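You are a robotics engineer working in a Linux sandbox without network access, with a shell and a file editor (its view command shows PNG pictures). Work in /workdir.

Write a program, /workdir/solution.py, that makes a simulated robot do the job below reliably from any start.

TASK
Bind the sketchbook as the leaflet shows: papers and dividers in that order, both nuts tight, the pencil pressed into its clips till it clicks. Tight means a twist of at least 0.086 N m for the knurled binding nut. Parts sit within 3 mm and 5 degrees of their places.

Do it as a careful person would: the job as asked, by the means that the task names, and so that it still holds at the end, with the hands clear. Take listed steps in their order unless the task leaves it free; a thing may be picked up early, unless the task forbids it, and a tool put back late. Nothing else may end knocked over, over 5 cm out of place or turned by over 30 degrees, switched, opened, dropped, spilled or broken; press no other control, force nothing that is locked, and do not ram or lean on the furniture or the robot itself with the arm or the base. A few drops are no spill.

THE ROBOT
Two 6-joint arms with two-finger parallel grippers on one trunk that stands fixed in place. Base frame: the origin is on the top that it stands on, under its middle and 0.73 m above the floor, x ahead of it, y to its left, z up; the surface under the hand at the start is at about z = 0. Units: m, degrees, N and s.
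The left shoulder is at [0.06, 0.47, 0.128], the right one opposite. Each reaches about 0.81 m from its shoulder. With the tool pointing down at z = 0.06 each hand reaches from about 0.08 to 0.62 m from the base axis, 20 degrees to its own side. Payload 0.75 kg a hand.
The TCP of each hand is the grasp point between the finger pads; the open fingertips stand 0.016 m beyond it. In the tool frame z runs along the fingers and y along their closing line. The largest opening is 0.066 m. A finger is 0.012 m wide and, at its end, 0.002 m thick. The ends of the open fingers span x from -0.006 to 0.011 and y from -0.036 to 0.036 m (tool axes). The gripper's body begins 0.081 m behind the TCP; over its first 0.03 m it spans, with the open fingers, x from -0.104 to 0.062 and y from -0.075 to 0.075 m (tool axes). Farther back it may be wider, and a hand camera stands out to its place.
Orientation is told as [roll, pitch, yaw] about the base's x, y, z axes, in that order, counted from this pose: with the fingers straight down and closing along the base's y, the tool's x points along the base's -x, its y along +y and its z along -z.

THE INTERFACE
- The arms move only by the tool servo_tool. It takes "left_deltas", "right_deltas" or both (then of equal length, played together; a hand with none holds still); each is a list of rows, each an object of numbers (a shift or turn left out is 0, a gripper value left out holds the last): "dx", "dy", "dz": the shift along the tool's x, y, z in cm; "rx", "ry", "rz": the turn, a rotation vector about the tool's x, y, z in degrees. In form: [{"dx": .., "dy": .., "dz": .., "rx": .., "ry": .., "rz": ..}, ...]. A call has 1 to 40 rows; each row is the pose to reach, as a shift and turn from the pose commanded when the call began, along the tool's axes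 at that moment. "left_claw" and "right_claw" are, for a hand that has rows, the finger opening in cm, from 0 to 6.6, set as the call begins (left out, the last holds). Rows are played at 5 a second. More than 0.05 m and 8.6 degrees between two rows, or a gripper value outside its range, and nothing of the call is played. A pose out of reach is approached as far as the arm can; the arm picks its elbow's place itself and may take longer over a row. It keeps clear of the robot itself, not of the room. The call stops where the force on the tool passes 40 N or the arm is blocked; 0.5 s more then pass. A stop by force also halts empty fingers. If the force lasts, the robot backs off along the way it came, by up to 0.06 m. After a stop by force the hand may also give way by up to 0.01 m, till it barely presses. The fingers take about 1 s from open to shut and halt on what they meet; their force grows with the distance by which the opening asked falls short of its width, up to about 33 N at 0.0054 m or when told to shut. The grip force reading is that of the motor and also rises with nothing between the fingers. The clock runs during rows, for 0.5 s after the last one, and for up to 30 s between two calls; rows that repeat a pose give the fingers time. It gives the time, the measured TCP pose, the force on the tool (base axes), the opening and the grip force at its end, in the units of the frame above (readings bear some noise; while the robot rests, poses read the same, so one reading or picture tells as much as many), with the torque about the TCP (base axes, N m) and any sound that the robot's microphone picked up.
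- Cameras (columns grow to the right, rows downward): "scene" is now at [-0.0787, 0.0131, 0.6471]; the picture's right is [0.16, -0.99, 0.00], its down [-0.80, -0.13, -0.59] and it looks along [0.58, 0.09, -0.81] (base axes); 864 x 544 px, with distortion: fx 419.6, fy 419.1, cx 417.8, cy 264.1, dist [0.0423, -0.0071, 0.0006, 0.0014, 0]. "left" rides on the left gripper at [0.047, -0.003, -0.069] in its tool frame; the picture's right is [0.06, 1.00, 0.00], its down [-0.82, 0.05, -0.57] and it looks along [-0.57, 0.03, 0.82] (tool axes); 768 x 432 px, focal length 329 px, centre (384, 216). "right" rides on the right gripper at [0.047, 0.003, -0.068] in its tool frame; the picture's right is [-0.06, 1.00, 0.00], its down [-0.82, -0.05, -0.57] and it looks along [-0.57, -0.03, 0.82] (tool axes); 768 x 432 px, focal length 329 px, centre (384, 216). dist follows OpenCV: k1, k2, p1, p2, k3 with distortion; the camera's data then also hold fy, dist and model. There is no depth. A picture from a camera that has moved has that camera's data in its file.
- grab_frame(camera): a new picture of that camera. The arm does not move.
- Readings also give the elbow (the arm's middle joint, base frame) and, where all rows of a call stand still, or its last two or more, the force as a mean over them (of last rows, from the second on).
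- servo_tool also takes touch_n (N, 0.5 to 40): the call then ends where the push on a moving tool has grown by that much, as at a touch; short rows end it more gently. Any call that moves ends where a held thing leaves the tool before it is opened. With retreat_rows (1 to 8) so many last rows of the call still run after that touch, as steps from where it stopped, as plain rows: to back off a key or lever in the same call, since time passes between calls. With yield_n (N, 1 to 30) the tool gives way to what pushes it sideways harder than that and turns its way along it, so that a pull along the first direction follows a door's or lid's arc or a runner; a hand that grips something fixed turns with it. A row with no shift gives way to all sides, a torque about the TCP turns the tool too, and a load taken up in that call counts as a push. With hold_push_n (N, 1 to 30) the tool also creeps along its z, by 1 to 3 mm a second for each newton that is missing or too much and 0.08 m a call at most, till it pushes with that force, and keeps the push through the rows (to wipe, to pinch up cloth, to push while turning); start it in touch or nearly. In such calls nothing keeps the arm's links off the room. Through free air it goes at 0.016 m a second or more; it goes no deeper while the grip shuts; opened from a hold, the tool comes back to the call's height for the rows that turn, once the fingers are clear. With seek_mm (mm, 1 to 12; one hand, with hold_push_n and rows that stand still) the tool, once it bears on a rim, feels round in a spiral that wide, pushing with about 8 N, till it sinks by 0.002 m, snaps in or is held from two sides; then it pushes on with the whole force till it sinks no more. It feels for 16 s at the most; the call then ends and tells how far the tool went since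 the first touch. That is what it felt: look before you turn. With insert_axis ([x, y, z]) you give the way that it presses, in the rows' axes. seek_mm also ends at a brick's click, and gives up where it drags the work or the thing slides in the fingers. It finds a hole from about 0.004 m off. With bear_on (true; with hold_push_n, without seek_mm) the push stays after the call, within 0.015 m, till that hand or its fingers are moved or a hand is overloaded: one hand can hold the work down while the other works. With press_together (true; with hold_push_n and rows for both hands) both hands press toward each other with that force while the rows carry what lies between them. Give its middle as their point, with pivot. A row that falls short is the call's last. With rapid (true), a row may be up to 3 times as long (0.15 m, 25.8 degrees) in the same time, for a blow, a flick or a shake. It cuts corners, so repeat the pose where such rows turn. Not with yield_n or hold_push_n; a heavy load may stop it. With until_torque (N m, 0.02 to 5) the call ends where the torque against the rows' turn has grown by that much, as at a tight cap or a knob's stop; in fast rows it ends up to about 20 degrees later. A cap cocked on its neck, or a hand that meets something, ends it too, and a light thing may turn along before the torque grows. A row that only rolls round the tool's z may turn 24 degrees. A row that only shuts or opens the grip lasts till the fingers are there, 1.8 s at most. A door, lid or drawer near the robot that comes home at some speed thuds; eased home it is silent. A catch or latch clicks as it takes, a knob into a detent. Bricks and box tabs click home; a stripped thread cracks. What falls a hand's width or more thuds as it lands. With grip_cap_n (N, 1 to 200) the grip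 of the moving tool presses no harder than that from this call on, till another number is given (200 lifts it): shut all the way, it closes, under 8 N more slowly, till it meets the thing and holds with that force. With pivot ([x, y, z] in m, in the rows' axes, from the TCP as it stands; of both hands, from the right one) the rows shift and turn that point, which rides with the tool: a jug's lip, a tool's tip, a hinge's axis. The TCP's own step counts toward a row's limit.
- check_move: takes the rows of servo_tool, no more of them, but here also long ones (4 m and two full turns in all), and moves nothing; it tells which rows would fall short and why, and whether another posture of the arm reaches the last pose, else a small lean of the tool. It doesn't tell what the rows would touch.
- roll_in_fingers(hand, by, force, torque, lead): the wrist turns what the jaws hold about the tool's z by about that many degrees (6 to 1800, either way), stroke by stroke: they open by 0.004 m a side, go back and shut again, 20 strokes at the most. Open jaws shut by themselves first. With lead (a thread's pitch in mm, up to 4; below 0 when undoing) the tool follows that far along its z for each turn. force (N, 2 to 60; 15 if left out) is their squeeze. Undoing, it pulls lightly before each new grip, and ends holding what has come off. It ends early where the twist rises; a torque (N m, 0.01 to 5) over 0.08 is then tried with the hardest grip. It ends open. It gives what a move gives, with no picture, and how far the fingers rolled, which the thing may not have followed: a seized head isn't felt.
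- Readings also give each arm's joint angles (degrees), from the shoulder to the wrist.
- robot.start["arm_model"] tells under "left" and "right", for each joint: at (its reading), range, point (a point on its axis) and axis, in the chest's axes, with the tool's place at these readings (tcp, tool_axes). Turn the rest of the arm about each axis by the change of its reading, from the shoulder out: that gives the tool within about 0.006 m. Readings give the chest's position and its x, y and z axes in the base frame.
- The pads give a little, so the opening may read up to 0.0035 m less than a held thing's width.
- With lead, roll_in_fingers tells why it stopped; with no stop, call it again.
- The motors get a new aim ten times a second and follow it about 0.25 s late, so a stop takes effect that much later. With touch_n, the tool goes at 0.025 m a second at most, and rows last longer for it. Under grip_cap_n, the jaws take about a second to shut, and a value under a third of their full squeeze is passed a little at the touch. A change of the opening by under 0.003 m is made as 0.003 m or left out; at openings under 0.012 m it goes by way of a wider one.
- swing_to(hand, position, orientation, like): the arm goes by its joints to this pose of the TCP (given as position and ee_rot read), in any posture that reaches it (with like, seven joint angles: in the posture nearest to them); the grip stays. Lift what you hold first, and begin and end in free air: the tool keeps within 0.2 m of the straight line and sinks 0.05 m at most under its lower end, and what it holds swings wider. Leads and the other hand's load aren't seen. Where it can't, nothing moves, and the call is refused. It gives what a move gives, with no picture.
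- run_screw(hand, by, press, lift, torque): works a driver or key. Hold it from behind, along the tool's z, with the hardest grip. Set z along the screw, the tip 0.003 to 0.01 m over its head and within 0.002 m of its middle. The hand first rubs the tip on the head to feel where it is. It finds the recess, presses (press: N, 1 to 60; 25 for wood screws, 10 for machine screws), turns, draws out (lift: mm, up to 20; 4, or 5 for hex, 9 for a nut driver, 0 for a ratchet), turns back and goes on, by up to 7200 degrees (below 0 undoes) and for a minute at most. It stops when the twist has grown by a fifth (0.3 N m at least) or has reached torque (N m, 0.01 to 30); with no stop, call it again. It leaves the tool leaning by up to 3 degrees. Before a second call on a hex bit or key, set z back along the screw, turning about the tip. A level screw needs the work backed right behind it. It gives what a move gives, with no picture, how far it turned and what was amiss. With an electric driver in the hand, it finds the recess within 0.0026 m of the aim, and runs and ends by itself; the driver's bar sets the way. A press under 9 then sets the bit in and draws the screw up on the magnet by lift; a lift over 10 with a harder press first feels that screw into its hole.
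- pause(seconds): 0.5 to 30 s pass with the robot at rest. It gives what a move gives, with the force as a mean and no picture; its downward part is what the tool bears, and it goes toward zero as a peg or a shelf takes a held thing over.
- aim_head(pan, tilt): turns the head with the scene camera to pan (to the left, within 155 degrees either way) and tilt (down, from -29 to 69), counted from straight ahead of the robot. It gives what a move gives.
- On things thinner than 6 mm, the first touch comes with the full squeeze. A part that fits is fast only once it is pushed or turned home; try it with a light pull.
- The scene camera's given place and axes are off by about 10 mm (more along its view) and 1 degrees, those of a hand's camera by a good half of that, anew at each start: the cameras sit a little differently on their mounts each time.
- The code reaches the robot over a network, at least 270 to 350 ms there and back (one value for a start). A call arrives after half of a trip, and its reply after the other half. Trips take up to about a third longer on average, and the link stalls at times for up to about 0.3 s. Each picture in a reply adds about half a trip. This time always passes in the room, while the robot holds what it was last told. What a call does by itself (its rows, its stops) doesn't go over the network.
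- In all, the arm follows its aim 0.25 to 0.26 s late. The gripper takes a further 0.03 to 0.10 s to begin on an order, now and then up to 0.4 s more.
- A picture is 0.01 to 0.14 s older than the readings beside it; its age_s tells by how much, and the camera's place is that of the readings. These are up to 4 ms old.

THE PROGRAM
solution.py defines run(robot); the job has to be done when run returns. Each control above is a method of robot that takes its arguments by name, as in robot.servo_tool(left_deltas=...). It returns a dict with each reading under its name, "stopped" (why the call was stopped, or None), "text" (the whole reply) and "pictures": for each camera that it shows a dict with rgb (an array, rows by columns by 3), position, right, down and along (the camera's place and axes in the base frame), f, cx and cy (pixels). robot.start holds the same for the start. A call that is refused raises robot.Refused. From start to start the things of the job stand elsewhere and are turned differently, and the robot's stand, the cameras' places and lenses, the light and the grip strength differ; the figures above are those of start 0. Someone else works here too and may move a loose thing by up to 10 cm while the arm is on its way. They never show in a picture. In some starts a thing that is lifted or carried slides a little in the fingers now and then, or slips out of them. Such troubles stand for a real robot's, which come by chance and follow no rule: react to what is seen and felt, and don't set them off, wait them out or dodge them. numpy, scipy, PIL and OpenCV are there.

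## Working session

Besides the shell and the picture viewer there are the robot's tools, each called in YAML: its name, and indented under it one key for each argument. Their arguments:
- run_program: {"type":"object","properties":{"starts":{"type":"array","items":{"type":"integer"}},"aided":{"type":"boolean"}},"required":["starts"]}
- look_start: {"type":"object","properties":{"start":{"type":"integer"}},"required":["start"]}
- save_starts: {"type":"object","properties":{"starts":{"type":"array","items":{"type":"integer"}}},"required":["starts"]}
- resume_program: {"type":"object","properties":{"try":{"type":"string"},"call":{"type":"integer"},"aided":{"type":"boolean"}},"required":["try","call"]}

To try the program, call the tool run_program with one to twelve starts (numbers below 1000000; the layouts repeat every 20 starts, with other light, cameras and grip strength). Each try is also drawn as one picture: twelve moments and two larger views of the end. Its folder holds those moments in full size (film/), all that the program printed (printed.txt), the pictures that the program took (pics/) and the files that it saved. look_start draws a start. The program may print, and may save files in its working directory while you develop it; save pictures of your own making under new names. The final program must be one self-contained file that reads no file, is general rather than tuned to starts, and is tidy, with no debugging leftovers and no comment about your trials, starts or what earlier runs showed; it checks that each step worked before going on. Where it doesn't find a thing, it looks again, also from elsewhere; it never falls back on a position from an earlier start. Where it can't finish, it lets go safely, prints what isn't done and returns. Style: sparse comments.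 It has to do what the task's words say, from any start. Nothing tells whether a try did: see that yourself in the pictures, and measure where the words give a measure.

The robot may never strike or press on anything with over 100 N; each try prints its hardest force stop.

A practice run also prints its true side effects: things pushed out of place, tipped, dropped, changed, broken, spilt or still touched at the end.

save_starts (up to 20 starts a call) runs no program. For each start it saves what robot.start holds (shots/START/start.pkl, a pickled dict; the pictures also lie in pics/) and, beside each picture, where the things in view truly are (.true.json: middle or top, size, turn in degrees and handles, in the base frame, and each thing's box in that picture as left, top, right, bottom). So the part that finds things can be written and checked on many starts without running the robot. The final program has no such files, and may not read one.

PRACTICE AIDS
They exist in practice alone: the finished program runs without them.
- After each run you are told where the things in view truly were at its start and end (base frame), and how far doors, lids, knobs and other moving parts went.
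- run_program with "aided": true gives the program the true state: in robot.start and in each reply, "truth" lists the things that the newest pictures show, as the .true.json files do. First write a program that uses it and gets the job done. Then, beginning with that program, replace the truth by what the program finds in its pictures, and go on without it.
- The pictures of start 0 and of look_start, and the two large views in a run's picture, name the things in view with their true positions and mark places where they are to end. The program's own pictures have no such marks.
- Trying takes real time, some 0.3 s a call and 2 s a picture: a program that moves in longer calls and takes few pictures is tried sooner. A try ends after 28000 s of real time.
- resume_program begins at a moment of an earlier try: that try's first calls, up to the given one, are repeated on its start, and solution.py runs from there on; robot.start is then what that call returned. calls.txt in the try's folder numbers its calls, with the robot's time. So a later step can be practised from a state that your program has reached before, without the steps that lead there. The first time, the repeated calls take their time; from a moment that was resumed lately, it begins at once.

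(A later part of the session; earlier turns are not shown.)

```bash
cd /workdir && cat src/c_parts.py src/c_small.py
```

```text
LENGTH, WIDTH = 160 * MM, 56 * MM
POSTS = np.array([[-55, 19.5, 0], [55, 19.5, 0]]) * MM
POST_TOP, POST_RADIUS, HOLE_RADIUS = 50 * MM, 2.55 * MM, 3 * MM
RISER = 26 * MM


def rectangle(length, width):
    return np.array([[-1, -1], [1, -1], [1, 1], [-1, 1]]) * [length / 2, width / 2]


def box(length, width, low, high):
    return np.array([[*corner, z] for corner in rectangle(length, width) for z in (low, high)])


class Leaf:
    """A flat part. Its frame is in the middle of its underside, x toward the tabs, y toward the spine."""

    def __init__(self, name, colour, thick, squeeze, width=WIDTH, tab=False):
        self.name, self.colour, self.thick, self.squeeze, self.width, self.tab = name, colour, thick, squeeze, width, tab
        self.holes = POSTS * [1, width == WIDTH, 0]
        self.pose = None

    def outline(self, eye, rims=False):
        rows = prism(rectangle(LENGTH, self.width), 0, self.thick, eye, rims)
        return rows[rows[:, 0] < LENGTH / 2 - 0.1 * MM] if self.tab else rows

    def shape(self, eye):
        return np.vstack([self.outline(eye, True)] + [ring(h + EZ * self.thick, HOLE_RADIUS, 12) for h in self.holes])

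    def corners(self):
        return box(LENGTH + 16 * MM * self.tab, self.width, 0, self.thick)


def post_outline(post, base, eye):
    profile = [(POST_RADIUS, base + MM), (POST_RADIUS, POST_TOP - 1.5 * MM), (1.5 * MM, POST_TOP)]
    rows = lathe(post, profile, eye, 1.2 * MM)
    return rows[rows[:, 2] > base + 1.01 * MM]


def stands_out(view, spots, radius):
    """How much the colour at these spots differs from that round them, on average."""
    spots = spots[view.shows(spots)]
    if not len(spots):
        return 0.0
    inner, outer = (sample(view.tone, view.pixel(spots[:, None] + ring(0, k * radius, 10)[:, :3])) for k in (0.5, 1.9))
    return float(np.linalg.norm(inner - np.median(outer, 1, keepdims=True), axis=2).mean())


def fit_leaf(view, leaf, guess, room, shape=None):
    rough = fit(view, leaf.outline, guess, room, (20, 12, 6), leaf.colour)
    return fit(view, shape or leaf.shape, rough.pose, room, (6, 3.5, 2.5, 2.5), prior=guess)


def find_leaf(view, leaf, near, half, turn):
    """The best match for a leaf that lies level at the height of near, within half and turn of it."""
    yaws = yaw_of(near) + np.arange(-turn, turn + 1, 3) * DEG
    score, top = find_bar(view, leaf.colour, (LENGTH, leaf.width), near[:3, 3] + EZ * leaf.thick, (half, half), yaws)
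    return score, shifted(top, -EZ * leaf.thick)


class Book:
    """The back cover and what is stacked on it."""

    def __init__(self):
        self.leaves = [Leaf('back cover', 'blue', 4 * MM, 20)]
        self.nuts = {}
        self.pose = None

    @property
    def height(self):
        return sum(leaf.thick for leaf in self.leaves)

    @property
    def bare(self):
        return [k for k in (0, 1) if k not in self.nuts]

    def seat(self, leaf):
        """Where a leaf lies, or is to lie, in the book's frame."""
        below = self.leaves[:self.leaves.index(leaf)] if leaf in self.leaves else self.leaves
        return frame(POSTS[0] - leaf.holes[0] + EZ * sum(other.thick for other in below))

    @property
    def top(self):
        return [leaf for leaf in self.leaves if leaf.width == WIDTH][-1]

    def face(self):
        """The part of the top leaf that the strip leaves in sight, and its place in the book's frame."""
        top, covered = self.top, self.leaves[-1].width % WIDTH
        return Leaf(top.name, top.colour, top.thick, 0, WIDTH - covered, top.tab), shifted(self.seat(top), -EY * covered / 2)

    def covers(self, pts, margin=0.0):
        return np.all(np.abs(apply(inv(self.pose), pts)[..., :2]) < [LENGTH / 2 + margin, WIDTH / 2 + margin], -1)

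    def posts(self, eye):
        return np.vstack([np.zeros((0, 9))] + [post_outline(POSTS[k], max(self.height, 20 * MM), eye) for k in self.bare])

    def shape(self, eye):
        seats = [(leaf, self.seat(leaf)[:3, 3]) for leaf in self.leaves[self.leaves.index(self.top):]]
        parts = [(leaf.outline(eye - at, True), at) for leaf, at in seats] + [(NUT_FACE, POSTS[k] + EZ * z) for k, z in self.nuts.items()]
        return np.vstack([rows + np.r_[at, np.zeros(6)] for rows, at in parts] + [self.posts(eye)])

    def fit(self, view, guess, room):
        face, seat = self.face()
        rough = fit(view, face.outline, guess @ seat, room, (20, 12, 6), face.colour)
        return fit(view, self.shape, rough.pose @ inv(seat), room, (9, 6, 3.5, 2.5, 2.5), prior=guess)

    def find_posts(self, view, near, half=14 * MM):
        """Matches the outlines of the posts against the brass in the picture: their scores from 0 to 1 and the pose."""
        steps = np.arange(-half, half + 1e-6, 0.5 * MM)
        shifts = np.stack(np.broadcast_arrays(steps[:, None], steps[None], 0.0), -1).reshape(-1, 1, 3)
        scores = []
        for k, post in enumerate(POSTS):
            rows = post_outline(post, max(self.height, 37 * MM), apply(inv(near), view.eye))
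            inner, outer = (view.pixel(apply(near, rows[:, :3] + d * rows[:, 6:] + shifts)) for d in (-0.9 * MM, 1.2 * MM))
            shown = sample(view.free, inner) * sample(view.free, outer)
            brass = view.likeness('brass')
            match = (shown * sample(brass, inner) * (1 - sample(brass, outer))).sum(1) * (k in self.bare)
            scores.append((match / np.maximum(shown.sum(1), 0.6 * len(rows))).reshape(len(steps), -1))
        row = np.argmax(cv2.blur(scores[0], (1, 2)).max(1) + cv2.blur(scores[1], (1, 2)).max(1))
        best, ys = [score[row].max() for score in scores], [steps[np.argmax(score[row])] for score in scores]
        if min(best) < 0.2:
            ys = [ys[np.argmax(best)]] * 2
        yaw = (ys[1] - ys[0]) / (POSTS[1, 0] - POSTS[0, 0])
        return best, near @ flat([steps[row] + yaw * POSTS[0, 1], np.mean(ys), 0], yaw)

    def fit_posts(self, view, guess, room):
        rough = fit(view, self.posts, guess, room, (5, 3), 'brass')
        return fit(view, self.shape, rough.pose, room, (3, 2.5, 2), prior=guess)


# The nut's frame is in the middle of its knurled head, with z up and the collar below.
NUT_RADIUS, NUT_HALF, COLLAR_RADIUS, NUT_FOOT, BORE = np.array([10.3, 4.5, 6.7, 8.5, 2.88]) * MM
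BOARD = 18 * MM
TIPPED = 51.5 * DEG
NUT_FACE = np.vstack([ring(EZ * NUT_HALF, 9.9 * MM, 36), ring(EZ * NUT_HALF, BORE, 24)])
NUT_EDGES = np.vstack([NUT_FACE, ring(-EZ * NUT_HALF, NUT_RADIUS, 24), ring(-EZ * NUT_FOOT, COLLAR_RADIUS, 24),
                       ring(-EZ * NUT_FOOT, BORE, 18)]
                      + [line(p[:3] - EZ * NUT_HALF, p[:3] + EZ * NUT_HALF, p[6:], 2.9 * MM) for p in ring(0, NUT_RADIUS, 16)])


def nut_edges(eye):
    """The nut's rims and ribs that it doesn't hide itself."""
    rays = NUT_EDGES[:, None, :3] + unit(eye - NUT_EDGES[:, :3])[:, None] * np.array([0.7, 1.5, 3, 6, 10])[:, None] * MM
    radius, z = np.linalg.norm(rays[..., :2], axis=2), rays[..., 2]
    solid = (z < NUT_HALF) & (z > -NUT_FOOT) & (radius < np.where(z > -NUT_HALF, NUT_RADIUS, COLLAR_RADIUS))
    return NUT_EDGES[~solid.any(1)]


def fit_nut(view, guesses, room):
    return max((fit(view, lambda eye: NUT_FACE, T, room, (8, 4, 2.5, 2)) for T in guesses), key=lambda found: found.hits)


def nut_rests(step):
    """The ways a nut can rest, as turns and heights over its floor: upright, upside down, tipped, on its side."""
    yield np.eye(3), NUT_FOOT
    yield rot(EY * np.pi), NUT_HALF
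    for tilt in (TIPPED, 90 * DEG):
        for azimuth in np.arange(0, 360, step) * DEG:
            yield rot(EZ * azimuth) @ rot(EY * tilt), NUT_RADIUS * np.sin(tilt) + NUT_HALF * np.cos(tilt)


def nut_scores(view, pose, shifts):
    """How well the picture's edges run as those of a nut at this pose, for each shift of it."""
    rows = nut_edges(apply(inv(pose), view.eye))
    at, uv = view.pixel(apply(pose, rows[:, :3])), view.pixel(pose[:3, 3])
    along = view.pixel(apply(pose, rows[:, :3] + MM * rows[:, 3:6])) - at
    weight, angle = np.linalg.norm(along, axis=1), 2 * np.arctan2(along[:, 1], along[:, 0])
    places = view.pixel(pose[:3, 3] + shifts) - uv
    size, reach = (int(min(np.abs(d).max(), 150)) + 2 for d in (at - uv, places))
    x, y = np.clip(np.round(at - uv + size).astype(int), 0, 2 * size).T
    patch = sample(view.grain()[..., :2], uv + np.mgrid[-size - reach:size + reach + 1, -size - reach:size + reach + 1].T)
    axis = view.pixel(apply(pose, EZ * MM)) - uv
    lengthwise = np.cos(angle - 2 * np.arctan2(axis[1], axis[0])) > 0
    scores = []
    for part in (weight * lengthwise, weight * ~lengthwise):
        template = np.zeros((2 * size + 1, 2 * size + 1, 2), np.float32)
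        np.add.at(template, (y, x), -np.c_[np.cos(angle), np.sin(angle)] * (part / max(part.sum(), 1))[:, None])
        scores.append(sample(cv2.matchTemplate(patch, template, cv2.TM_CCORR), places + reach))
    return 0.75 * np.min(scores, 0) + 0.25 * np.max(scores, 0)


def match_nut(views, near, half, step=15, floors=(0, BOARD)):
    """The best match for a nut that the first view shows near this point."""
    shifts = np.mgrid[-20:21, -20:21, 0:1].T[0] * half / 20
    best = (-1.0, None)
    for floor in floors:
        for R, height in nut_rests(step):
            pose = frame(views[0].ground(views[0].pixel(near), floor + height), R)
            scores = [nut_scores(view, pose, shifts) for view in views]
            scores = np.mean(scores[:1] + [cv2.dilate(score, np.ones((5, 5))) for score in scores[1:]], 0)
            k = np.unravel_index(np.argmax(scores), scores.shape)
            if scores[k] > best[0]:
                best = (float(scores[k]), shifted(pose, shifts[k]))
    return best


def find_nuts(view, allowed, count=12):
    """Matches for nuts where edges of all directions come together, the best first."""
    scale = view.focal[0] / norm(view.ground(view.centre - [0, 120], BOARD) - view.eye)
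    grain = cv2.GaussianBlur(view.grain(), (0, 0), 0.7 * NUT_RADIUS * scale)
    grey = cv2.GaussianBlur(step(0.22 - np.hypot(*view.tone[..., :2].transpose(2, 0, 1)), 0.04), (0, 0), 0.5 * NUT_RADIUS * scale)
    busy = (grain[..., 2] - 0.7 * np.linalg.norm(grain[..., :2], axis=2)) * grey * view.free
    peaks = np.argwhere((busy == cv2.dilate(busy, np.ones((11, 11)))) & (busy > 0.06))
    places = [view.ground(uv, BOARD) for uv in peaks[np.argsort(-busy[tuple(peaks.T)])][:, ::-1]]
    return sorted((match_nut([view], p, 10 * MM, 24) for p in list(filter(allowed, places))[:count]), key=lambda m: -m[0])



def lowest(pose, pts):
    return apply(pose, pts)[:, 2].min()


def blocked(views, pts):
    """Which points no picture shows in front of the bare table or, if they lie higher than it, of a board."""
    seen, free = np.zeros(len(pts), bool), np.zeros(len(pts), bool)
    for view in views:
        shown, uv = view.shows(pts), view.pixel(pts)
        a, b, _ = sample(view.tone, uv).T
        seen |= shown
        free |= shown & np.where(pts[:, 2] > BOARD, a - b < 0.15, sample(view.likeness('table'), uv) > 0.3)
    return seen & ~free


# The pencil's frame is in its middle, with x toward the tip.
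PENCIL_HALF, PENCIL_RADIUS, PENCIL_CONE = 60 * MM, 4 * MM, 15 * MM
PENCIL_BOX = box(2 * PENCIL_HALF, 2 * PENCIL_RADIUS, -PENCIL_RADIUS, PENCIL_RADIUS)
CLIPPED = np.array([0, -15, 42]) * MM


def pencil_outline(eye):
    blunt, neck = -EX * PENCIL_HALF, EX * (PENCIL_HALF - PENCIL_CONE)
    rows = [rod(blunt, neck, PENCIL_RADIUS, eye)]
    for end, out in ((blunt, -EX), (neck, EX)):
        side = unit(np.cross(EX, eye - end))
        bulge = -np.sign((eye - end) @ out) * unit(np.cross(side, EX)) * PENCIL_RADIUS * 0.9
        rows.append(line(end + bulge - 2 * MM * side, end + bulge + 2 * MM * side, out, 0.6 * MM))
    return np.vstack(rows)


def fit_pencil(view, guess, room):
    rough = fit(view, pencil_outline, guess, room, (14, 9, 5), 'orange')
    return fit(view, pencil_outline, rough.pose, room, (3.5, 2.5), prior=guess)


def find_pencil(view, middle, half, yaws, res=MM):
    """Best match for the pencil's painted part; the tip is at the end that bare wood follows."""
    score, T = find_bar(view, 'orange', (2 * PENCIL_HALF - PENCIL_CONE, 2 * PENCIL_RADIUS), middle, half, yaws, res)
    beyond = EX * (PENCIL_HALF - PENCIL_CONE / 2 + np.arange(1, 11)[:, None] * MM)
    wood = [(np.linalg.norm(sample(view.tone, view.pixel(apply(way, beyond)))[:, :2] - [0.18, -0.33], axis=1) < 0.15).sum()
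            for way in (T, turned(T))]
    return score, turned(T, wood[1] > wood[0]) @ frame(EX * PENCIL_CONE / 2)
```

```bash
cd /workdir && cat src/d_arm.py
```

```text
JOINTS = [0, 1, 3, 4, 5, 6]
OPEN = 66 * MM
TIP = 16.5 * MM
ARM_STIFFNESS, WRIST_STIFFNESS = np.array([200, 205, 360]), 10
# One finger in the tool frame, with y counted from its pad: both corners of its tip and a point up each edge.
FINGER = np.array([[8.6, 0.4, 17.4], [-1.2, -0.1, 16.0], [15.6, 18.1, -20.0], [-18.3, 4.7, -30.0]]) * MM


def fingers(opening):
    return [(FINGER + [0, opening / 2, 0]) * [1, side, 1] for side in (1, -1)]


def finger_edges(opening):
    rows = []
    for side, (a, b, c, d) in zip((1, -1), fingers(opening)):
        rows += [line(a, b, EZ, 1.5 * MM), line(a, c, EY * side, 1.5 * MM), line(b, d, -EY * side, 2 * MM)]
    return np.vstack(rows)


class Arm:
    """One arm with its camera. It learns the errors of its joints and makes up for their friction."""

    def __init__(self, robot, side):
        self.robot, self.side, self.sign = robot, side, 1 if side == 'left' else -1
        model, chest = robot.start['arm_model'][side], np.array(robot.start['chest position'])
        self.zero = np.radians(model['at'])[JOINTS]
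        self.limits = np.radians(model['range'])[JOINTS]
        self.points = np.array(model['point'])[JOINTS] + chest
        self.axes = unit(np.array(model['axis'])[JOINTS])
        self.home = frame(model['tcp'] + chest, Rotation.from_matrix(np.transpose(model['tool_axes'])).as_matrix())
        self.mount = inv(self.home) @ given_pose(robot.start['pictures'][side])
        self.mount[:3, 3] = np.array([46.8, -2.9 * self.sign, -69]) * MM
        # Six joint offsets, the camera's shift and turn on its mount, and x, y and yaw of a landmark.
        self.errors = np.zeros(15)
        self.doubt = np.diag(np.r_[np.array([1, 0.6, 1, 2.5, 2.5, 2.5]) * DEG, [5 * MM] * 3, [0.6 * DEG] * 3, 0, 0, 0] ** 2)
        self.trim = np.zeros((2, 6))
        self.aim, self.adrift = None, True
        self.source, self.heard = None, ''
        self.base = np.eye(4)
        self.take(robot.start)

    def chain(self, q):
        T, axes, points = self.base, [], []
        for axis, point, angle in zip(self.axes, self.points, q - self.zero):
            axes.append(T[:3, :3] @ axis)
            points.append(apply(T, point))
            R = rot(axis * angle)
            T = T @ frame(point - R @ point, R)
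        return T @ self.home, np.array(axes), np.array(points)

    def fk(self, q):
        return self.chain(q)[0]

    def ik(self, goal, q):
        for _ in range(40):
            T, axes, points = self.chain(q)
            J = np.vstack([np.cross(axes, T[:3, 3] - points).T, axes.T])
            change = np.linalg.solve(J.T @ J + 1e-6 * np.eye(6), J.T @ gap(T, goal))
            q = q + change * min(1, 0.3 / max(np.abs(change).max(), 1e-9))
            if np.abs(change).max() < 1e-5:
                break
        return q

    @property
    def clockwise(self):
        return np.sign(self.axes[5] @ self.home[:3, 2])

    @property
    def tool(self):
        return self.fk(self.q + self.errors[:6])

    def camera(self, q):
        return self.fk(q + self.errors[:6]) @ self.mount @ frame(self.errors[6:9], rot(self.errors[9:12]))

    def solve(self, goal):
        """The joint readings at which the tool is truly at goal, or None."""
        q = self.q + self.errors[:6]
        here, there = (np.arctan2(*(T[:3, 3] - self.points[0])[1::-1]) for T in (self.tool, goal))
        q[0] += wrap(there - here) * self.axes[0, 2]
        q[5] += yaw_of(inv(self.fk(q)) @ goal) * self.clockwise
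        q = self.ik(goal, q)
        missed = norm(gap(self.fk(q), goal))
        q = q - self.errors[:6]
        q[5] = wrap(q[5])
        inside = np.all((q > self.limits[:, 0] + 2 * DEG) & (q < self.limits[:, 1] - 2 * DEG))
        return q if inside and missed < 1e-3 else None

    def take(self, reply):
        self.reply = reply
        R = Rotation.from_euler('xyz', reply[self.side + '_ee_rot'], degrees=True).as_matrix() @ DOWN
        pose = self.base @ frame(reply[self.side + '_position'], R)
        self.q = self.ik(pose, np.radians(reply[self.side + '_joint angles'])[JOINTS])
        self.opening = reply[self.side + '_opening']
        self.heard += str(reply.get('heard', ''))
        if reply.get('heard'): log('HEARD', reply['heard'])  #D

    def slack(self, q):
        """How far each joint's aim must lead it to move it down or up."""
        points = self.chain(q)[2]
        out = norm((points[4] - points[0])[:2])
        return np.array([[-0.15, -0.1 - 4.9 * out, -0.7, -0.15, -0.2, -0.2],
                         [0.15, 0.3 - 1.1 * out, 0.0, 0.15, 0.2, 0.2]]) * DEG + self.trim

    def swing(self, q):
        """Goes by the joints, after which the commanded pose is known exactly."""
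        aim = q + self.slack(q)[0] * [0, 1, 1, 0, 0, 0]
        T = inv(self.base) @ self.fk(aim)
        angles = Rotation.from_matrix(T[:3, :3] @ DOWN).as_euler('xyz', degrees=True)
        self.take(self.robot.swing_to(hand=self.side, position=T[:3, 3].tolist(), orientation=angles.tolist(),
                                      like=np.degrees(np.insert(aim, 2, 0)).tolist()))
        self.aim, self.adrift = aim, False

    def send(self, steps, **options):
        rows = [dict(zip(('dx', 'dy', 'dz', 'rx', 'ry', 'rz'), np.r_[D[:3, 3] * 100, rotvec(D[:3, :3]) / DEG].tolist()))
                for D in steps]
        self.take(self.robot.servo_tool(**{self.side + '_deltas': rows}, **options))

    def play(self, aims, **options):
        path = [self.aim]
        for aim in aims:
            d, turn = gap(self.fk(path[-1]), self.fk(aim)), aim - path[-1]
            n = max(norm(d[:3]) / (45 * MM), norm(d[3:]) / (8 * DEG)) if turn[:5].any() else abs(turn[5]) / (23.5 * DEG)
            path += list(np.linspace(path[-1], aim, int(n) + 2)[1:])
        for i in range(1, len(path), 40):
            base = inv(self.fk(self.aim))
            self.send([base @ self.fk(aim) for aim in path[i:i + 40]], **options)
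            self.aim = path[i:i + 40][-1]
            if self.reply['stopped']:
                self.aim, self.adrift = self.q, True
                log('STOP', self.reply['stopped'])  #D
                raise Trouble(f'the {self.side} arm was stopped: {self.reply["stopped"]}')

    def move(self, *goals, pace=0.035, **options):
        """Goes through these poses in straight lines."""
        q, lead, aims = self.q, self.aim - self.q, []
        for goal in goals:
            end = self.solve(goal)
            if end is None:
                raise Trouble(f'the {self.side} arm cannot reach {np.round(goal[:3, 3], 2)}')
            start, origin = q, self.fk(q + self.errors[:6])[:3, 3]
            n = 1 + int(1.4 * max(norm(goal[:3, 3] - origin) / pace, np.abs(end - start).max() / (8 * DEG)))
            for s in np.sin(np.arange(1, n + 1) / n * np.pi / 2) ** 2:
                seed = start + s * (end - start) + self.errors[:6]
                pose = frame(origin + s * (goal[:3, 3] - origin), self.fk(seed)[:3, :3])
                last, q = q, self.ik(pose, seed) - self.errors[:6]
                lead = np.clip(lead + 25 * (q - last), *self.slack(q))
                aims.append(q + lead)
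        self.play(aims + aims[-1:] * 3, **options)
        edges, late = self.slack(q), q - self.q
        for side in (0, 1):
            sliding = (lead == edges[side]) & (np.abs(q - start) > DEG) & (np.abs(late) < 0.6 * DEG)
            self.trim[side] += 0.3 * late * sliding

    def steps(self, goal, point):
        """Joint changes that take a point of the tool to its place in goal, and how the first three move it.

        The wrist moves in jerks, so it is left alone where it is nearly right.
        """
        q = self.q + self.errors[:6]
        T, axes, points = self.chain(q)
        change = self.ik(goal, q) - q
        change[3:] *= np.abs(change[3:]) > np.array([0.6, 0.7, 0.25]) * DEG
        J = np.cross(axes, apply(T, point) - points).T
        change[:3] = np.linalg.solve(J[:, :3], apply(goal, point) - apply(T, point) - J[:, 3:] @ change[3:])
        return change, J[:, :3]

    def nudge(self, change, rows=2):
        """Pushes the joints that are to move past their friction, and leaves the others where it holds them best."""
        lead, (low, high) = self.aim - self.q, self.slack(self.q)
        push = np.where(change > 0, np.clip(lead, high - 0.05 * DEG, high + 0.3 * DEG),
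                        np.clip(lead, low - 0.3 * DEG, low + 0.05 * DEG))
        lead = np.where(change == 0, (low + high) / 2, push)
        self.play([self.q + lead + change * min(1, (k + 1) / max(1, rows - 2)) for k in range(rows)])

    def line_up(self, goal, point=np.zeros(3), tolerance=0.4 * MM, hover=(3.5 * MM, 10 * MM), tries=14):
        """Holds a point above its place in goal, so that lowering the shoulder alone takes it there."""
        for _ in range(tries):
            change, J = self.steps(goal, point)
            above = -change[1] * J[2, 1]
            change[:3] *= np.abs(change[:3]) * np.linalg.norm(J[:2], axis=0) > tolerance
            change[1] = 0 if hover[0] < above < hover[1] else (np.mean(hover) - above) / J[2, 1]
            if not change.any():
                return True
            self.nudge(change)
        return False

    def sink(self, z, point=np.zeros(3)):
        """Lowers a point of the tool to this height by the shoulder alone."""
        rate = self.steps(self.tool, point)[1][2, 1]
        self.nudge(np.eye(6)[1] * (z - apply(self.tool, point)[2]) / rate, 7)

    def land(self, goal, point=np.zeros(3), tolerance=0.8 * MM, short=MM, above=6 * MM):
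        """Comes straight down to goal from just above it."""
        self.move(shifted(goal, EZ * above), pace=0.01)
        self.line_up(goal, point, tolerance, (above / 2, above + 4 * MM), 8)
        z = apply(goal, point)[2]
        for _ in range(3):
            if apply(self.tool, point)[2] > z + short:
                self.sink(z, point)

    def bearing(self, push):
        """The aim at which the joints stay and the tool presses down with this force."""
        T, axes, points = self.chain(self.q)
        torques = np.cross(axes, T[:3, 3] - points) @ (-EZ * push)
        return self.q + self.slack(self.q).mean(0) + np.r_[torques[:3] / ARM_STIFFNESS, 0, 0, 0]

    def press(self, push):
        self.play(list(np.linspace(self.aim, self.bearing(push), 5)[1:]))

    def wiggle(self):
        """Rocks the wrist round, so that the rim of a hole that sticks on the cone of a post slides down it."""
        round_trip = [np.r_[0, 0, 0, np.cos(t), np.sin(t), 0] * 1.3 * DEG for t in np.arange(9) * np.pi / 4]
        self.play([self.aim + change for change in round_trip] + [self.aim])

    def seek(self):
        """Feels round for a hole under what the hand bears on."""
        self.send([np.eye(4)] * 3, hold_push_n=5, seek_mm=4)
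        self.aim, self.adrift = self.bearing(0), True

    def roll(self, angle, opening, pace=23 * DEG, push=0):
        """Sets the fingers, then turns the last joint alone to this angle; gives the torque that it is left with."""
        start = self.bearing(push)
        turning = np.linspace(start, np.r_[start[:5], angle], 2 + int(abs(angle - start[5]) / pace))
        self.play([self.aim, *turning], **{self.side + '_claw': opening * 100}, grip_cap_n=200)
        return abs(self.aim - self.q)[5] * WRIST_STIFFNESS

    def miss(self, goal, point=np.zeros(3)):
        T = self.tool
        return np.r_[apply(goal, point) - apply(T, point), gap(T, goal)[3:]]

    def grip(self, opening, force=200):
        self.play([self.bearing(0)] * 5, **{self.side + '_claw': opening * 100}, grip_cap_n=force)

    def seize(self, width, force, what):
        """Shuts the fingers on a thing of this width and notes where it can be put back."""
        source = self.tool
        self.grip(0, force)
        log('  seized', what, self.opening * 1e3, self.reply[self.side + '_grasp_force'])  #D
        check(-3.5 * MM < self.opening - width < 2 * MM, f'the fingers missed the {what}')
        self.source = source

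    def release(self, opening):
        self.source = None
        self.grip(min(OPEN, opening))

    def resync(self):
        if self.adrift:
            self.swing(self.q)

    def look(self):
        pic = self.robot.grab_frame(camera=self.side)['pictures'][self.side]
        view = View(pic, self.camera(self.q))
        for finger in fingers(self.opening):
            a, b, c, d = view.pixel(apply(self.tool, finger))
            view.hide(np.array([a, b, a + 8 * (c - a), b + 8 * (d - b)]), flat=True)
        return view

    def update(self, H, miss, noise, gate=np.inf):
        S = H @ self.doubt @ H.T + noise
        if miss @ np.linalg.solve(S, miss) > gate:
            return False
        gain = self.doubt @ H.T @ np.linalg.inv(S)
        self.errors = self.errors + gain @ miss
        self.doubt = self.doubt - gain @ S @ gain.T
        return True

    def find_fingers(self):
        """Learns where the camera sits on the hand from the outline of the open fingers."""
        pic = self.robot.grab_frame(camera=self.side)['pictures'][self.side]
        view, rows = View(pic, self.mount), finger_edges(OPEN)
        light = cv2.GaussianBlur(view.tone[..., 2], (0, 0), 1.7)
        uv = view.pixel(rows[:, :3])
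        normal = unit(view.pixel(rows[:, :3] + 1e-4 * rows[:, 3:6]) - uv)[:, ::-1] * [1, -1]
        normal *= np.sign((normal * (view.pixel(rows[:, :3] + 1e-4 * rows[:, 6:]) - uv)).sum(1))[:, None]
        shifts = np.mgrid[-16:17, -16:17, -20:21:4].reshape(3, -1).T * MM @ self.mount[:3, :3].T
        uv = view.pixel(rows[:, :3] + shifts[:, None])
        contrast = np.clip(sample(light, uv + 4 * normal) - sample(light, uv - 4 * normal), -0.5, 0.5)
        best = shifts[np.argmax(contrast @ (1 + 2 * rows[:, 8]))]
        rows[:, 2] -= TIP
        found = fit(view, lambda eye: rows, frame(best + EZ * TIP), spread(6, 6, 1, 1), (6, 3, 2.5))
        H = np.hstack([np.zeros((6, 6)), camera_effect(view.pose, found.pose), np.zeros((6, 3))])
        noise = np.linalg.inv(found.info + np.eye(6)) + np.diag(spread(0.3, 0.3, 2, 2) ** 2)
        return found.share > 0.6 and self.update(H, gap(found.pose, frame(EZ * TIP)), noise)

    def learn(self, view, found, height, same):
        """Learns from a thing that lies level at a known height; same if it is the one last seen, unmoved."""
        self.doubt[:6, :6] += np.eye(6) * (0.05 * DEG) ** 2
        if not same:
            self.errors[12:] = [*found.pose[:2, 3], yaw_of(found.pose)]
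            self.doubt[12:], self.doubt[:, 12:] = 0, 0
            self.doubt[12:, 12:] = np.diag([0.03, 0.03, 0.2]) ** 2
        _, axes, points = self.chain(self.q + self.errors[:6])
        joints = np.vstack([np.cross(axes, found.pose[:3, 3] - points).T, axes.T])
        H = np.hstack([joints, camera_effect(view.pose, found.pose), -np.eye(6)[:, [0, 1, 5]]])
        noise = np.linalg.inv(found.info + np.eye(6)) + np.diag(spread(0.3, 0.5, 0.3, 0.15) ** 2)
        if not self.update(H, gap(found.pose, flat([*self.errors[12:14], height], self.errors[14])), noise, 40):
            return same and self.learn(view, found, height, False)
        found.pose = self.camera(self.q) @ inv(view.pose) @ found.pose
        view.pose = self.camera(self.q)
        return True


def camera_effect(camera, thing):
    """How a shift and a turn of the camera move the pose at which it sees a thing."""
    R = camera[:3, :3]
    return np.block([[R, np.cross(R.T, thing[:3, 3] - camera[:3, 3]).T], [np.zeros((3, 3)), R]])
```

```bash
cd /workdir && cat src/e_job.py src/f_leaves.py
```

```text
BENCH = flat([0.22, 0.015, 0], -90 * DEG)
CRUISE = 0.085
LEAFLET_SLOPE = np.tan(27 * DEG)
# The front of the gripper's body and of its camera, in the tool frame.
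BODY = np.array([[x, y, -81] for x in np.linspace(-104, 62, 5) for y in np.linspace(-75, 75, 5)] + [[64, 0, -57]]) * MM


def grasp(T, flip, along, depth):
    """The tool's pose for a grip across a thing's long edges, with the fingertips depth below its underside."""
    return turned(T, flip) @ hand_down([along, 0, TIP - depth], 0)


class Bench:
    """The two arms, what the scene camera shows, and the book."""

    def __init__(self, robot):
        self.robot = robot
        self.left, self.right = self.arms = [Arm(robot, side) for side in ('left', 'right')]
        self.book, self.place = Book(), BENCH
        self.scene, self.scene_shift, self.leaflet = None, np.zeros(3), None

    def other(self, arm):
        return self.arms[arm is self.left]

    def nearer(self, point):
        return self.arms[int(point[1] < 0)]

    def travel(self, arm, goal, height=CRUISE):
        """Goes up, across and down, once the other arm is out of the way."""
        other = self.other(arm)
        if abs(other.tool[1, 3] - goal[1, 3]) < 0.3 or other.tool[1, 3] * other.sign < 0.2:
            self.park(other, 0.33 if goal[1, 3] * other.sign < 0.06 else 0.5)
        self.cross(arm, goal, height)

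    def cross(self, arm, goal, height=CRUISE):
        way = [raised(T, height) for T in (arm.tool, goal) if T[2, 3] < height - 3 * MM]
        arm.move(*way, goal)

    def park(self, arm, out=0.5):
        self.cross(arm, hand_down([0.3, out * arm.sign, 0.22 if out > 0.4 else 0.15], -(out < 0.4) * arm.sign * 90 * DEG))

    def fits(self, arm, tool, leaflet):
        """Whether the arm reaches this pose with its gripper's body clear of the leaflet and the book."""
        body = apply(tool, BODY)
        return ((body[:, 0] - LEAFLET_SLOPE * body[:, 2]).max() < leaflet
                and not (self.book.covers(body, 25 * MM) & (body[:, 2] < 62 * MM)).any() and arm.solve(tool) is not None)

    def let_go(self):
        """Puts back what a hand still carries and takes both hands up and clear."""
        for arm in self.arms:
            if arm.source is not None and arm.opening > 3 * MM:
                with suppress(Trouble):
                    self.cross(arm, shifted(arm.source, EZ * 10 * MM))
                    arm.move(arm.source, pace=0.005)
            with suppress(Trouble):
                arm.release(arm.opening + 12 * MM)
        for arm in sorted(self.arms, key=lambda arm: arm.tool[2, 3]):
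            for _ in range(2):
                with suppress(Trouble, self.robot.Refused):
                    arm.move(raised(backed(arm.tool, 0.03), 0.1), pace=0.015)
                    arm.grip(OPEN)
                    arm.resync()
                    break

    def survey(self):
        for arm in self.arms:
            self.park(arm)
        self.robot.aim_head(pan=0, tilt=55)
        pic = self.robot.grab_frame(camera='scene')['pictures']['scene']
        self.scene = View(pic, shifted(given_pose(pic), self.scene_shift))
        white, _, grid = self.scene.plan(self.scene.likeness('white'), np.array([0.5, 0, 0]), (0.12, 0.1), 2 * MM)
        self.leaflet = grid[0, np.argmax(white.mean(0) > 0.4), 0]
        log('leaflet', self.leaflet * 1e3)  #D
        keep('scene', self.scene)  #D

    def spot(self, leaf, z, back=False):
        """Finds a leaf in the scene picture; the back cover differs from the front one by having no label."""
        def allowed(places):
            blue = sample(cv2.blur(self.scene.likeness('blue'), (3, 3)), self.scene.pixel(places))
            label = 1 if leaf.colour != 'blue' or leaf.width < WIDTH else blue if back else 1 - 0.7 * blue
            return label if leaf.name == self.book.top.name else label * (1 - 0.35 * self.book.covers(places))
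        score, top = find_bar(self.scene, leaf.colour, (LENGTH, leaf.width), np.array([0.3, 0, z + leaf.thick]),
                              (0.24, 0.52), np.arange(-180, 0, 4) * DEG, 2.5 * MM, allowed)
        log('spot', leaf.name, score, top[:3, 3] * 1e3, yaw_of(top) / DEG)  #D
        check(score > 0.25, f'the {leaf.name} is not in sight')
        return shifted(top, -EZ * leaf.thick)

    def spot_book(self):
        face, seat = self.book.face()
        pose = self.spot(face, seat[2, 3], len(self.book.leaves) == 1)
        about = self.book.pose is not None and abs(wrap(yaw_of(pose) - yaw_of(self.book.pose))) > np.pi / 2
        return turned(pose, about) @ inv(seat)

    def free_place(self, wish, size, vacated=lambda pts: False):
        """The place nearest to wish where the table is bare over this size along x and y."""
        res = 2.5 * MM
        table, _, grid = self.scene.plan(self.scene.likeness('table'), wish, (0.2, 0.25), res)
        bare = cv2.morphologyEx(((table > 0.3) | vacated(grid)).astype(np.uint8), cv2.MORPH_CLOSE, np.ones((4, 4)))
        room = cv2.erode(bare, np.ones((int(size[1] / res), int(size[0] / res))))
        room = cv2.distanceTransform(room, cv2.DIST_L2, 3) * res
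        cost = np.linalg.norm((grid - wish) * [1, 1.5, 0], axis=2) + 4 * np.maximum(0, 30 * MM - room) + (room == 0)
        k = np.unravel_index(np.argmin(cost + (grid[..., 0] < wish[0] - 0.06)), cost.shape)
        log('free', grid[k] * 1e3, room[k] * 1e3)  #D
        return grid[k]

    def see_book(self, arm, learn=None, view=None):
        """Updates the book's pose from a hand picture; learn is as for Arm.learn, if the arm is to learn from it."""
        book, view = self.book, view or arm.look()
        face, seat = book.face()
        score, guess = find_leaf(view, face, book.pose @ seat, 0.05, 12)
        ways = [guess, turned(guess)][:1 + (len(book.leaves) == 1)]
        room = spread(10, 1.5, 0.6, 4) if learn is None else spread(10, 10, 4, 4)
        found = max((book.fit(view, T @ inv(seat), room) for T in ways),
                    key=lambda f: sum(book.find_posts(view, f.pose, 3 * MM)[0]))
        keep('book', view, T=found.pose, n=len(book.leaves), nuts=dict(book.nuts))  #D
        log('book', score, found.share, gap(book.pose, found.pose) * U6, arm.errors[:6] / DEG)  #D
        check(score > 0.3 and found.share > 0.4, 'the book is not where it was')
        if learn is not None:
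            arm.learn(view, found, 0, learn)
        book.pose = level(found.pose, 0)
        return view

    def visit_book(self, arm):
        """Looks at the book from above, and searches for it if it has been moved."""
        for last in (False, True):
            self.travel(arm, grasp(self.book.pose, arm is self.right, -0.055, -self.book.height - 0.06))
            arm.grip(OPEN)
            try:
                return self.see_book(arm)
            except Trouble:
                if last:
                    raise
            self.survey()
            self.book.pose = self.spot_book()

    def see_posts(self, view, between):
        """Updates the book's pose from its posts, so that it is most exact at the top of these."""
        book = self.book
        scores, guess = book.find_posts(view, book.pose)
        found = book.fit_posts(view, guess, spread(10, 0.7, 0.4, 4))
        log('  posts', scores, found.share, gap(book.pose, found.pose) * U6)  #D
        keep('posts', view, T=found.pose, n=len(book.leaves))  #D
        check(max(scores[k] for k in between) > 0.25, 'the posts are not where they were')
        top, pose = POSTS[between].mean(0) + EZ * POST_TOP, level(found.pose, 0)
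        book.pose = shifted(pose, apply(found.pose, top) - apply(pose, top))

    def wake(self):
        for arm in self.arms:
            arm.swing(arm.solve(hand_down([0.3, 0.5 * arm.sign, 0.22], 0)))
            for yaw in (40, -40, 0):
                if arm.find_fingers():
                    break
                arm.move(hand_down([0.3, 0.3 * arm.sign, 0.22], yaw * DEG))

    def place_book(self):
        """Moves the book to where both arms can work on it, with the spine away from the robot."""
        book = self.book
        self.survey()
        book.pose = seen = self.spot_book()
        arm = self.nearer(seen[:3, 3])

        def best_flip(*poses):
            def cost(flip):
                qs = [arm.solve(raised(grasp(T, flip, 0, 0), CRUISE)) for T in poses]
                return np.inf if any(q is None for q in qs) else sum(abs(q[5]) for q in qs) + np.ptp([q[5] for q in qs])
            return min((0, 1), key=cost)
        place = self.free_place(BENCH[:3, 3], (WIDTH, LENGTH + 16 * MM), lambda pts: book.covers(pts, 8 * MM))
        self.travel(arm, grasp(seen, best_flip(seen), -0.02, -0.075))
        self.see_book(arm, False)
        flip = best_flip(book.pose, frame(place, BENCH[:3, :3]))
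        for along, height in ((-0.02, 0.06), (0, 0.015)):
            self.cross(arm, grasp(book.pose, flip, along, -height), 0 if height < 0.05 else 0.07)
            self.see_book(arm, True)
        place = frame(place + np.clip(book.pose[:3, 3] - seen[:3, 3], -0.03, 0.03), BENCH[:3, :3])
        self.carry_book(arm, flip, place)

    def carry_book(self, arm, flip, place):
        start, end = (grasp(T, flip, 0, 0) for T in (self.book.pose, place))
        arm.land(shifted(start, -EZ * 0.5 * MM))
        arm.seize(WIDTH, 20, 'back cover')
        arm.move(shifted(start, EZ * 0.04), shifted(end, EZ * 0.04), shifted(end, EZ * 6 * MM), pace=0.02)
        arm.move(shifted(end, -EZ * MM), pace=0.005)
        arm.release(OPEN)
        self.book.pose = self.place = place
        arm.move(raised(end, CRUISE))

    def square_book(self, arm):
        """Looks at the book, and puts it back if it has turned so far that a hand can't get at its end."""
        self.visit_book(arm)
        if abs(gap(self.place, self.book.pose)[5]) > 18 * DEG:
            self.cross(arm, grasp(self.book.pose, arm is self.right, 0, -self.book.height - 0.02))
            self.see_book(arm)
            self.carry_book(arm, arm is self.right, self.place)
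            self.visit_book(arm)

    def calibrate(self, arm):
        for k, (along, yaw, height) in enumerate([(-0.05, 0, 0.1), (-0.02, 35, 0.065), (-0.02, -35, 0.065), (0, 0, 0.065)]):
            goal = self.book.pose @ flat([0, 0, 0], yaw * DEG) @ grasp(np.eye(4), arm is self.right, along, -height)
            if arm.solve(goal) is not None:
                self.travel(arm, goal, 0.07)
                self.see_book(arm, k > 0)

    def set_up(self):
        """Places the book and brings both arms and the scene camera to agree on where it is."""
        self.place_book()
        self.calibrate(self.right)
        seen = self.book.pose
        self.calibrate(self.left)
        change = gap(seen, self.book.pose)
        log('arms differ', change * U6)  #D
        check(norm(change[:3]) < 0.04 and abs(change[5]) < 7 * DEG, 'the book was moved')
        self.right.base = self.book.pose @ inv(seen) @ self.right.base
        self.survey()
        shift = self.book.pose[:3, 3] - self.spot_book()[:3, 3]
        log('scene shift', shift * 1e3)  #D
        check(norm(shift) < 0.06, 'the book was moved')
        self.scene_shift = self.scene_shift + shift
        self.scene.pose = shifted(self.scene.pose, shift)
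        self.leaflet += shift[0]


class Stacking:
    """Takes one leaf and threads it onto the posts."""

    def __init__(self, bench, leaf):
        self.bench, self.book, self.leaf = bench, bench.book, leaf
        self.arm, self.held = None, None

    def __call__(self, again):
        bench, leaf = self.bench, self.leaf
        if again:
            if self.held is not None and self.lies_right():
                return
            bench.survey()
        leaf.pose, self.held = bench.spot(leaf, RISER), None
        self.arm = bench.nearer(leaf.pose[:3, 3])
        self.pick()
        self.thread()
        check(self.lies_right(), f'the {leaf.name} does not lie flat on the stack')

    def see(self, view, floors):
        """Updates the pose of the leaf, which lies at about one of these heights."""
        leaf = self.leaf
        score, guess = max((find_leaf(view, leaf, level(leaf.pose, z), 0.045, 9) for z in floors), key=lambda match: match[0])
        found = fit_leaf(view, leaf, guess, spread(10, 8, 5, 4))
        flat_one = fit_leaf(view, leaf, level(found.pose, min(floors, key=lambda z: abs(z - found.pose[2, 3]))), spread(10, 1.5, 1, 4))
        lies_level = flat_one.hits > 0.85 * found.hits and tilt_of(found.pose) < 4 * DEG
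        pose = level(flat_one.pose, min(floors, key=lambda z: abs(z - flat_one.pose[2, 3]))) if lies_level else found.pose
        sides = [stands_out(view, apply(T, leaf.holes + EZ * leaf.thick), HOLE_RADIUS) for T in (pose, turned(pose))]
        log(leaf.name, score, found.share, flat_one.share, lies_level, sides, gap(leaf.pose, found.pose) * U6, pose[2, 3] * 1e3)  #D
        keep('pick', view, T=pose, leaf=leaf.name)  #D
        check(score > 0.35 and max(found.share, flat_one.share) > 0.4, f'the {leaf.name} is not where it was')
        leaf.pose = turned(pose, leaf.width == WIDTH and sides[1] > 1.5 * sides[0] + 0.05)

    def pick(self):
        arm, leaf, flip = self.arm, self.leaf, self.arm is self.bench.right
        if leaf.width < WIDTH and yaw_of(leaf.pose) > -90 * DEG:
            leaf.pose = turned(leaf.pose)
        floors, heights = (RISER, 0, BOARD), [0.06, 0.018]
        for _ in range(4):
            height, before = heights[0], leaf.pose
            goal = shifted(grasp(leaf.pose, flip, -0.022, 2 * MM), EZ * height)
            self.bench.travel(arm, goal, CRUISE * (height > 0.03))
            self.see(arm.look(), floors)
            change = gap(before, leaf.pose)
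            if abs(change[5]) > 20 * DEG or (height < 0.03 and norm(change[:3]) > 12 * MM):
                heights = [0.06, 0.018]
            elif len(heights) == 1:
                break
            else:
                heights = heights[1:]
        else:
            raise Trouble(f'the {leaf.name} does not lie still')
        goal = grasp(leaf.pose, flip, -0.022, 2 * MM if leaf.pose[2, 3] > BOARD + 3 * MM else 0.5 * MM)
        arm.grip(min(OPEN, leaf.width + 14 * MM))
        arm.land(goal, short=0.5 * MM)
        log('at', arm.miss(goal) * U6)  #D
        self.held = inv(arm.tool) @ leaf.pose
        arm.seize(leaf.width, leaf.squeeze, leaf.name)

    def see_held(self):
        arm, leaf, view = self.arm, self.leaf, self.arm.look()
        found = fit_leaf(view, leaf, arm.tool @ self.held, spread(3, 3, 3, 3))
        log('  held', found.share, gap(self.held, inv(arm.tool) @ found.pose) * U6)  #D
        keep('held', view, T=found.pose, leaf=leaf.name)  #D
        check(abs(arm.opening - leaf.width) < 4 * MM and found.share > 0.35, f'the {leaf.name} is not in the fingers')
        view.hide(apply(found.pose, leaf.corners()))
        self.held = inv(arm.tool) @ found.pose
        return view

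    def over(self, z, aside=0.0):
        """The tool's pose that has the leaf's underside this far over the tops of the posts."""
        return self.book.pose @ frame([0, POSTS[0, 1] - self.leaf.holes[0, 1] - aside, POST_TOP + z]) @ inv(self.held)

    def holes(self):
        return apply(inv(self.book.pose) @ self.arm.tool @ self.held, self.leaf.holes) - POSTS - EZ * POST_TOP

    def goes_on(self, middle):
        arm = self.arm
        arm.sink(apply(self.over(-4 * MM), middle)[2], middle)
        for last in (False, True):
            if -2.5 * MM < self.holes()[:, 2].mean() < -0.7 * MM:
                arm.sink(apply(self.over(-4 * MM), middle)[2], middle)
            self.see_held()
            log('  seen', self.holes().ravel() * 1e3)  #D
            if self.holes()[:, 2].max() < -1.8 * MM:
                return True
            if not last:
                arm.wiggle()
        return False

    def thread(self):
        arm, leaf, book = self.arm, self.leaf, self.book
        aside = 31 * MM if leaf.width == WIDTH else 19 * MM
        self.bench.travel(arm, self.over(12 * MM, aside), 0.07)
        for _ in range(7):
            arm.move(self.over(8 * MM, aside), pace=0.01)
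            self.bench.see_posts(self.see_held(), [0, 1])
            middle = apply(self.held, leaf.holes.mean(0))
            arm.move(self.over(7 * MM), pace=0.01)
            arm.line_up(self.over(-0.5 * MM), middle)
            log('  lined', self.holes().ravel() * 1e3)  #D
            if self.goes_on(middle):
                break
            arm.move(shifted(arm.tool, EZ * 12 * MM), pace=0.01)
        else:
            raise Trouble(f'the {leaf.name} does not go onto the posts')
        tips = -apply(inv(self.held), EZ * TIP)[2]
        arm.move(self.over(book.height + max(tips, 0) + 1.5 * MM - POST_TOP), pace=0.004)
        log('  lowered', self.holes().ravel() * 1e3)  #D
        arm.release(leaf.width + 10 * MM)
        arm.move(raised(shifted(arm.tool, EZ * 0.03), 0.07), pace=0.015)
        arm.grip(OPEN)
        book.pose = level(book.pose, 0)

    def lies_right(self):
        """Looks whether the leaf lies on the stack with both posts through it; if so it becomes part of the book."""
        arm, leaf, book = self.arm, self.leaf, self.book
        self.bench.travel(arm, grasp(book.pose, arm is self.bench.right, -0.03, -max(0.07, book.height + 0.05)))
        view, seat = arm.look(), book.pose @ book.seat(leaf)
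        found = fit_leaf(view, leaf, seat, spread(3, 1.5, 3, 3))
        miss = apply(inv(seat) @ found.pose, leaf.holes) - leaf.holes
        colour = sample(view.likeness(leaf.colour), view.pixel(apply(seat, leaf.holes * [0.7, 1, 0] + EZ * leaf.thick)))
        log('  lies', found.share, colour, miss.ravel() * 1e3)  #D
        keep('lies', view, T=found.pose, leaf=leaf.name)  #D
        right = found.share > 0.45 and colour.max() > 0.3 and np.abs(miss[:, 1]).max() < 5 * MM and miss[:, 2].max() < 4.5 * MM
        if right:
            book.leaves.append(leaf)
        return right
```

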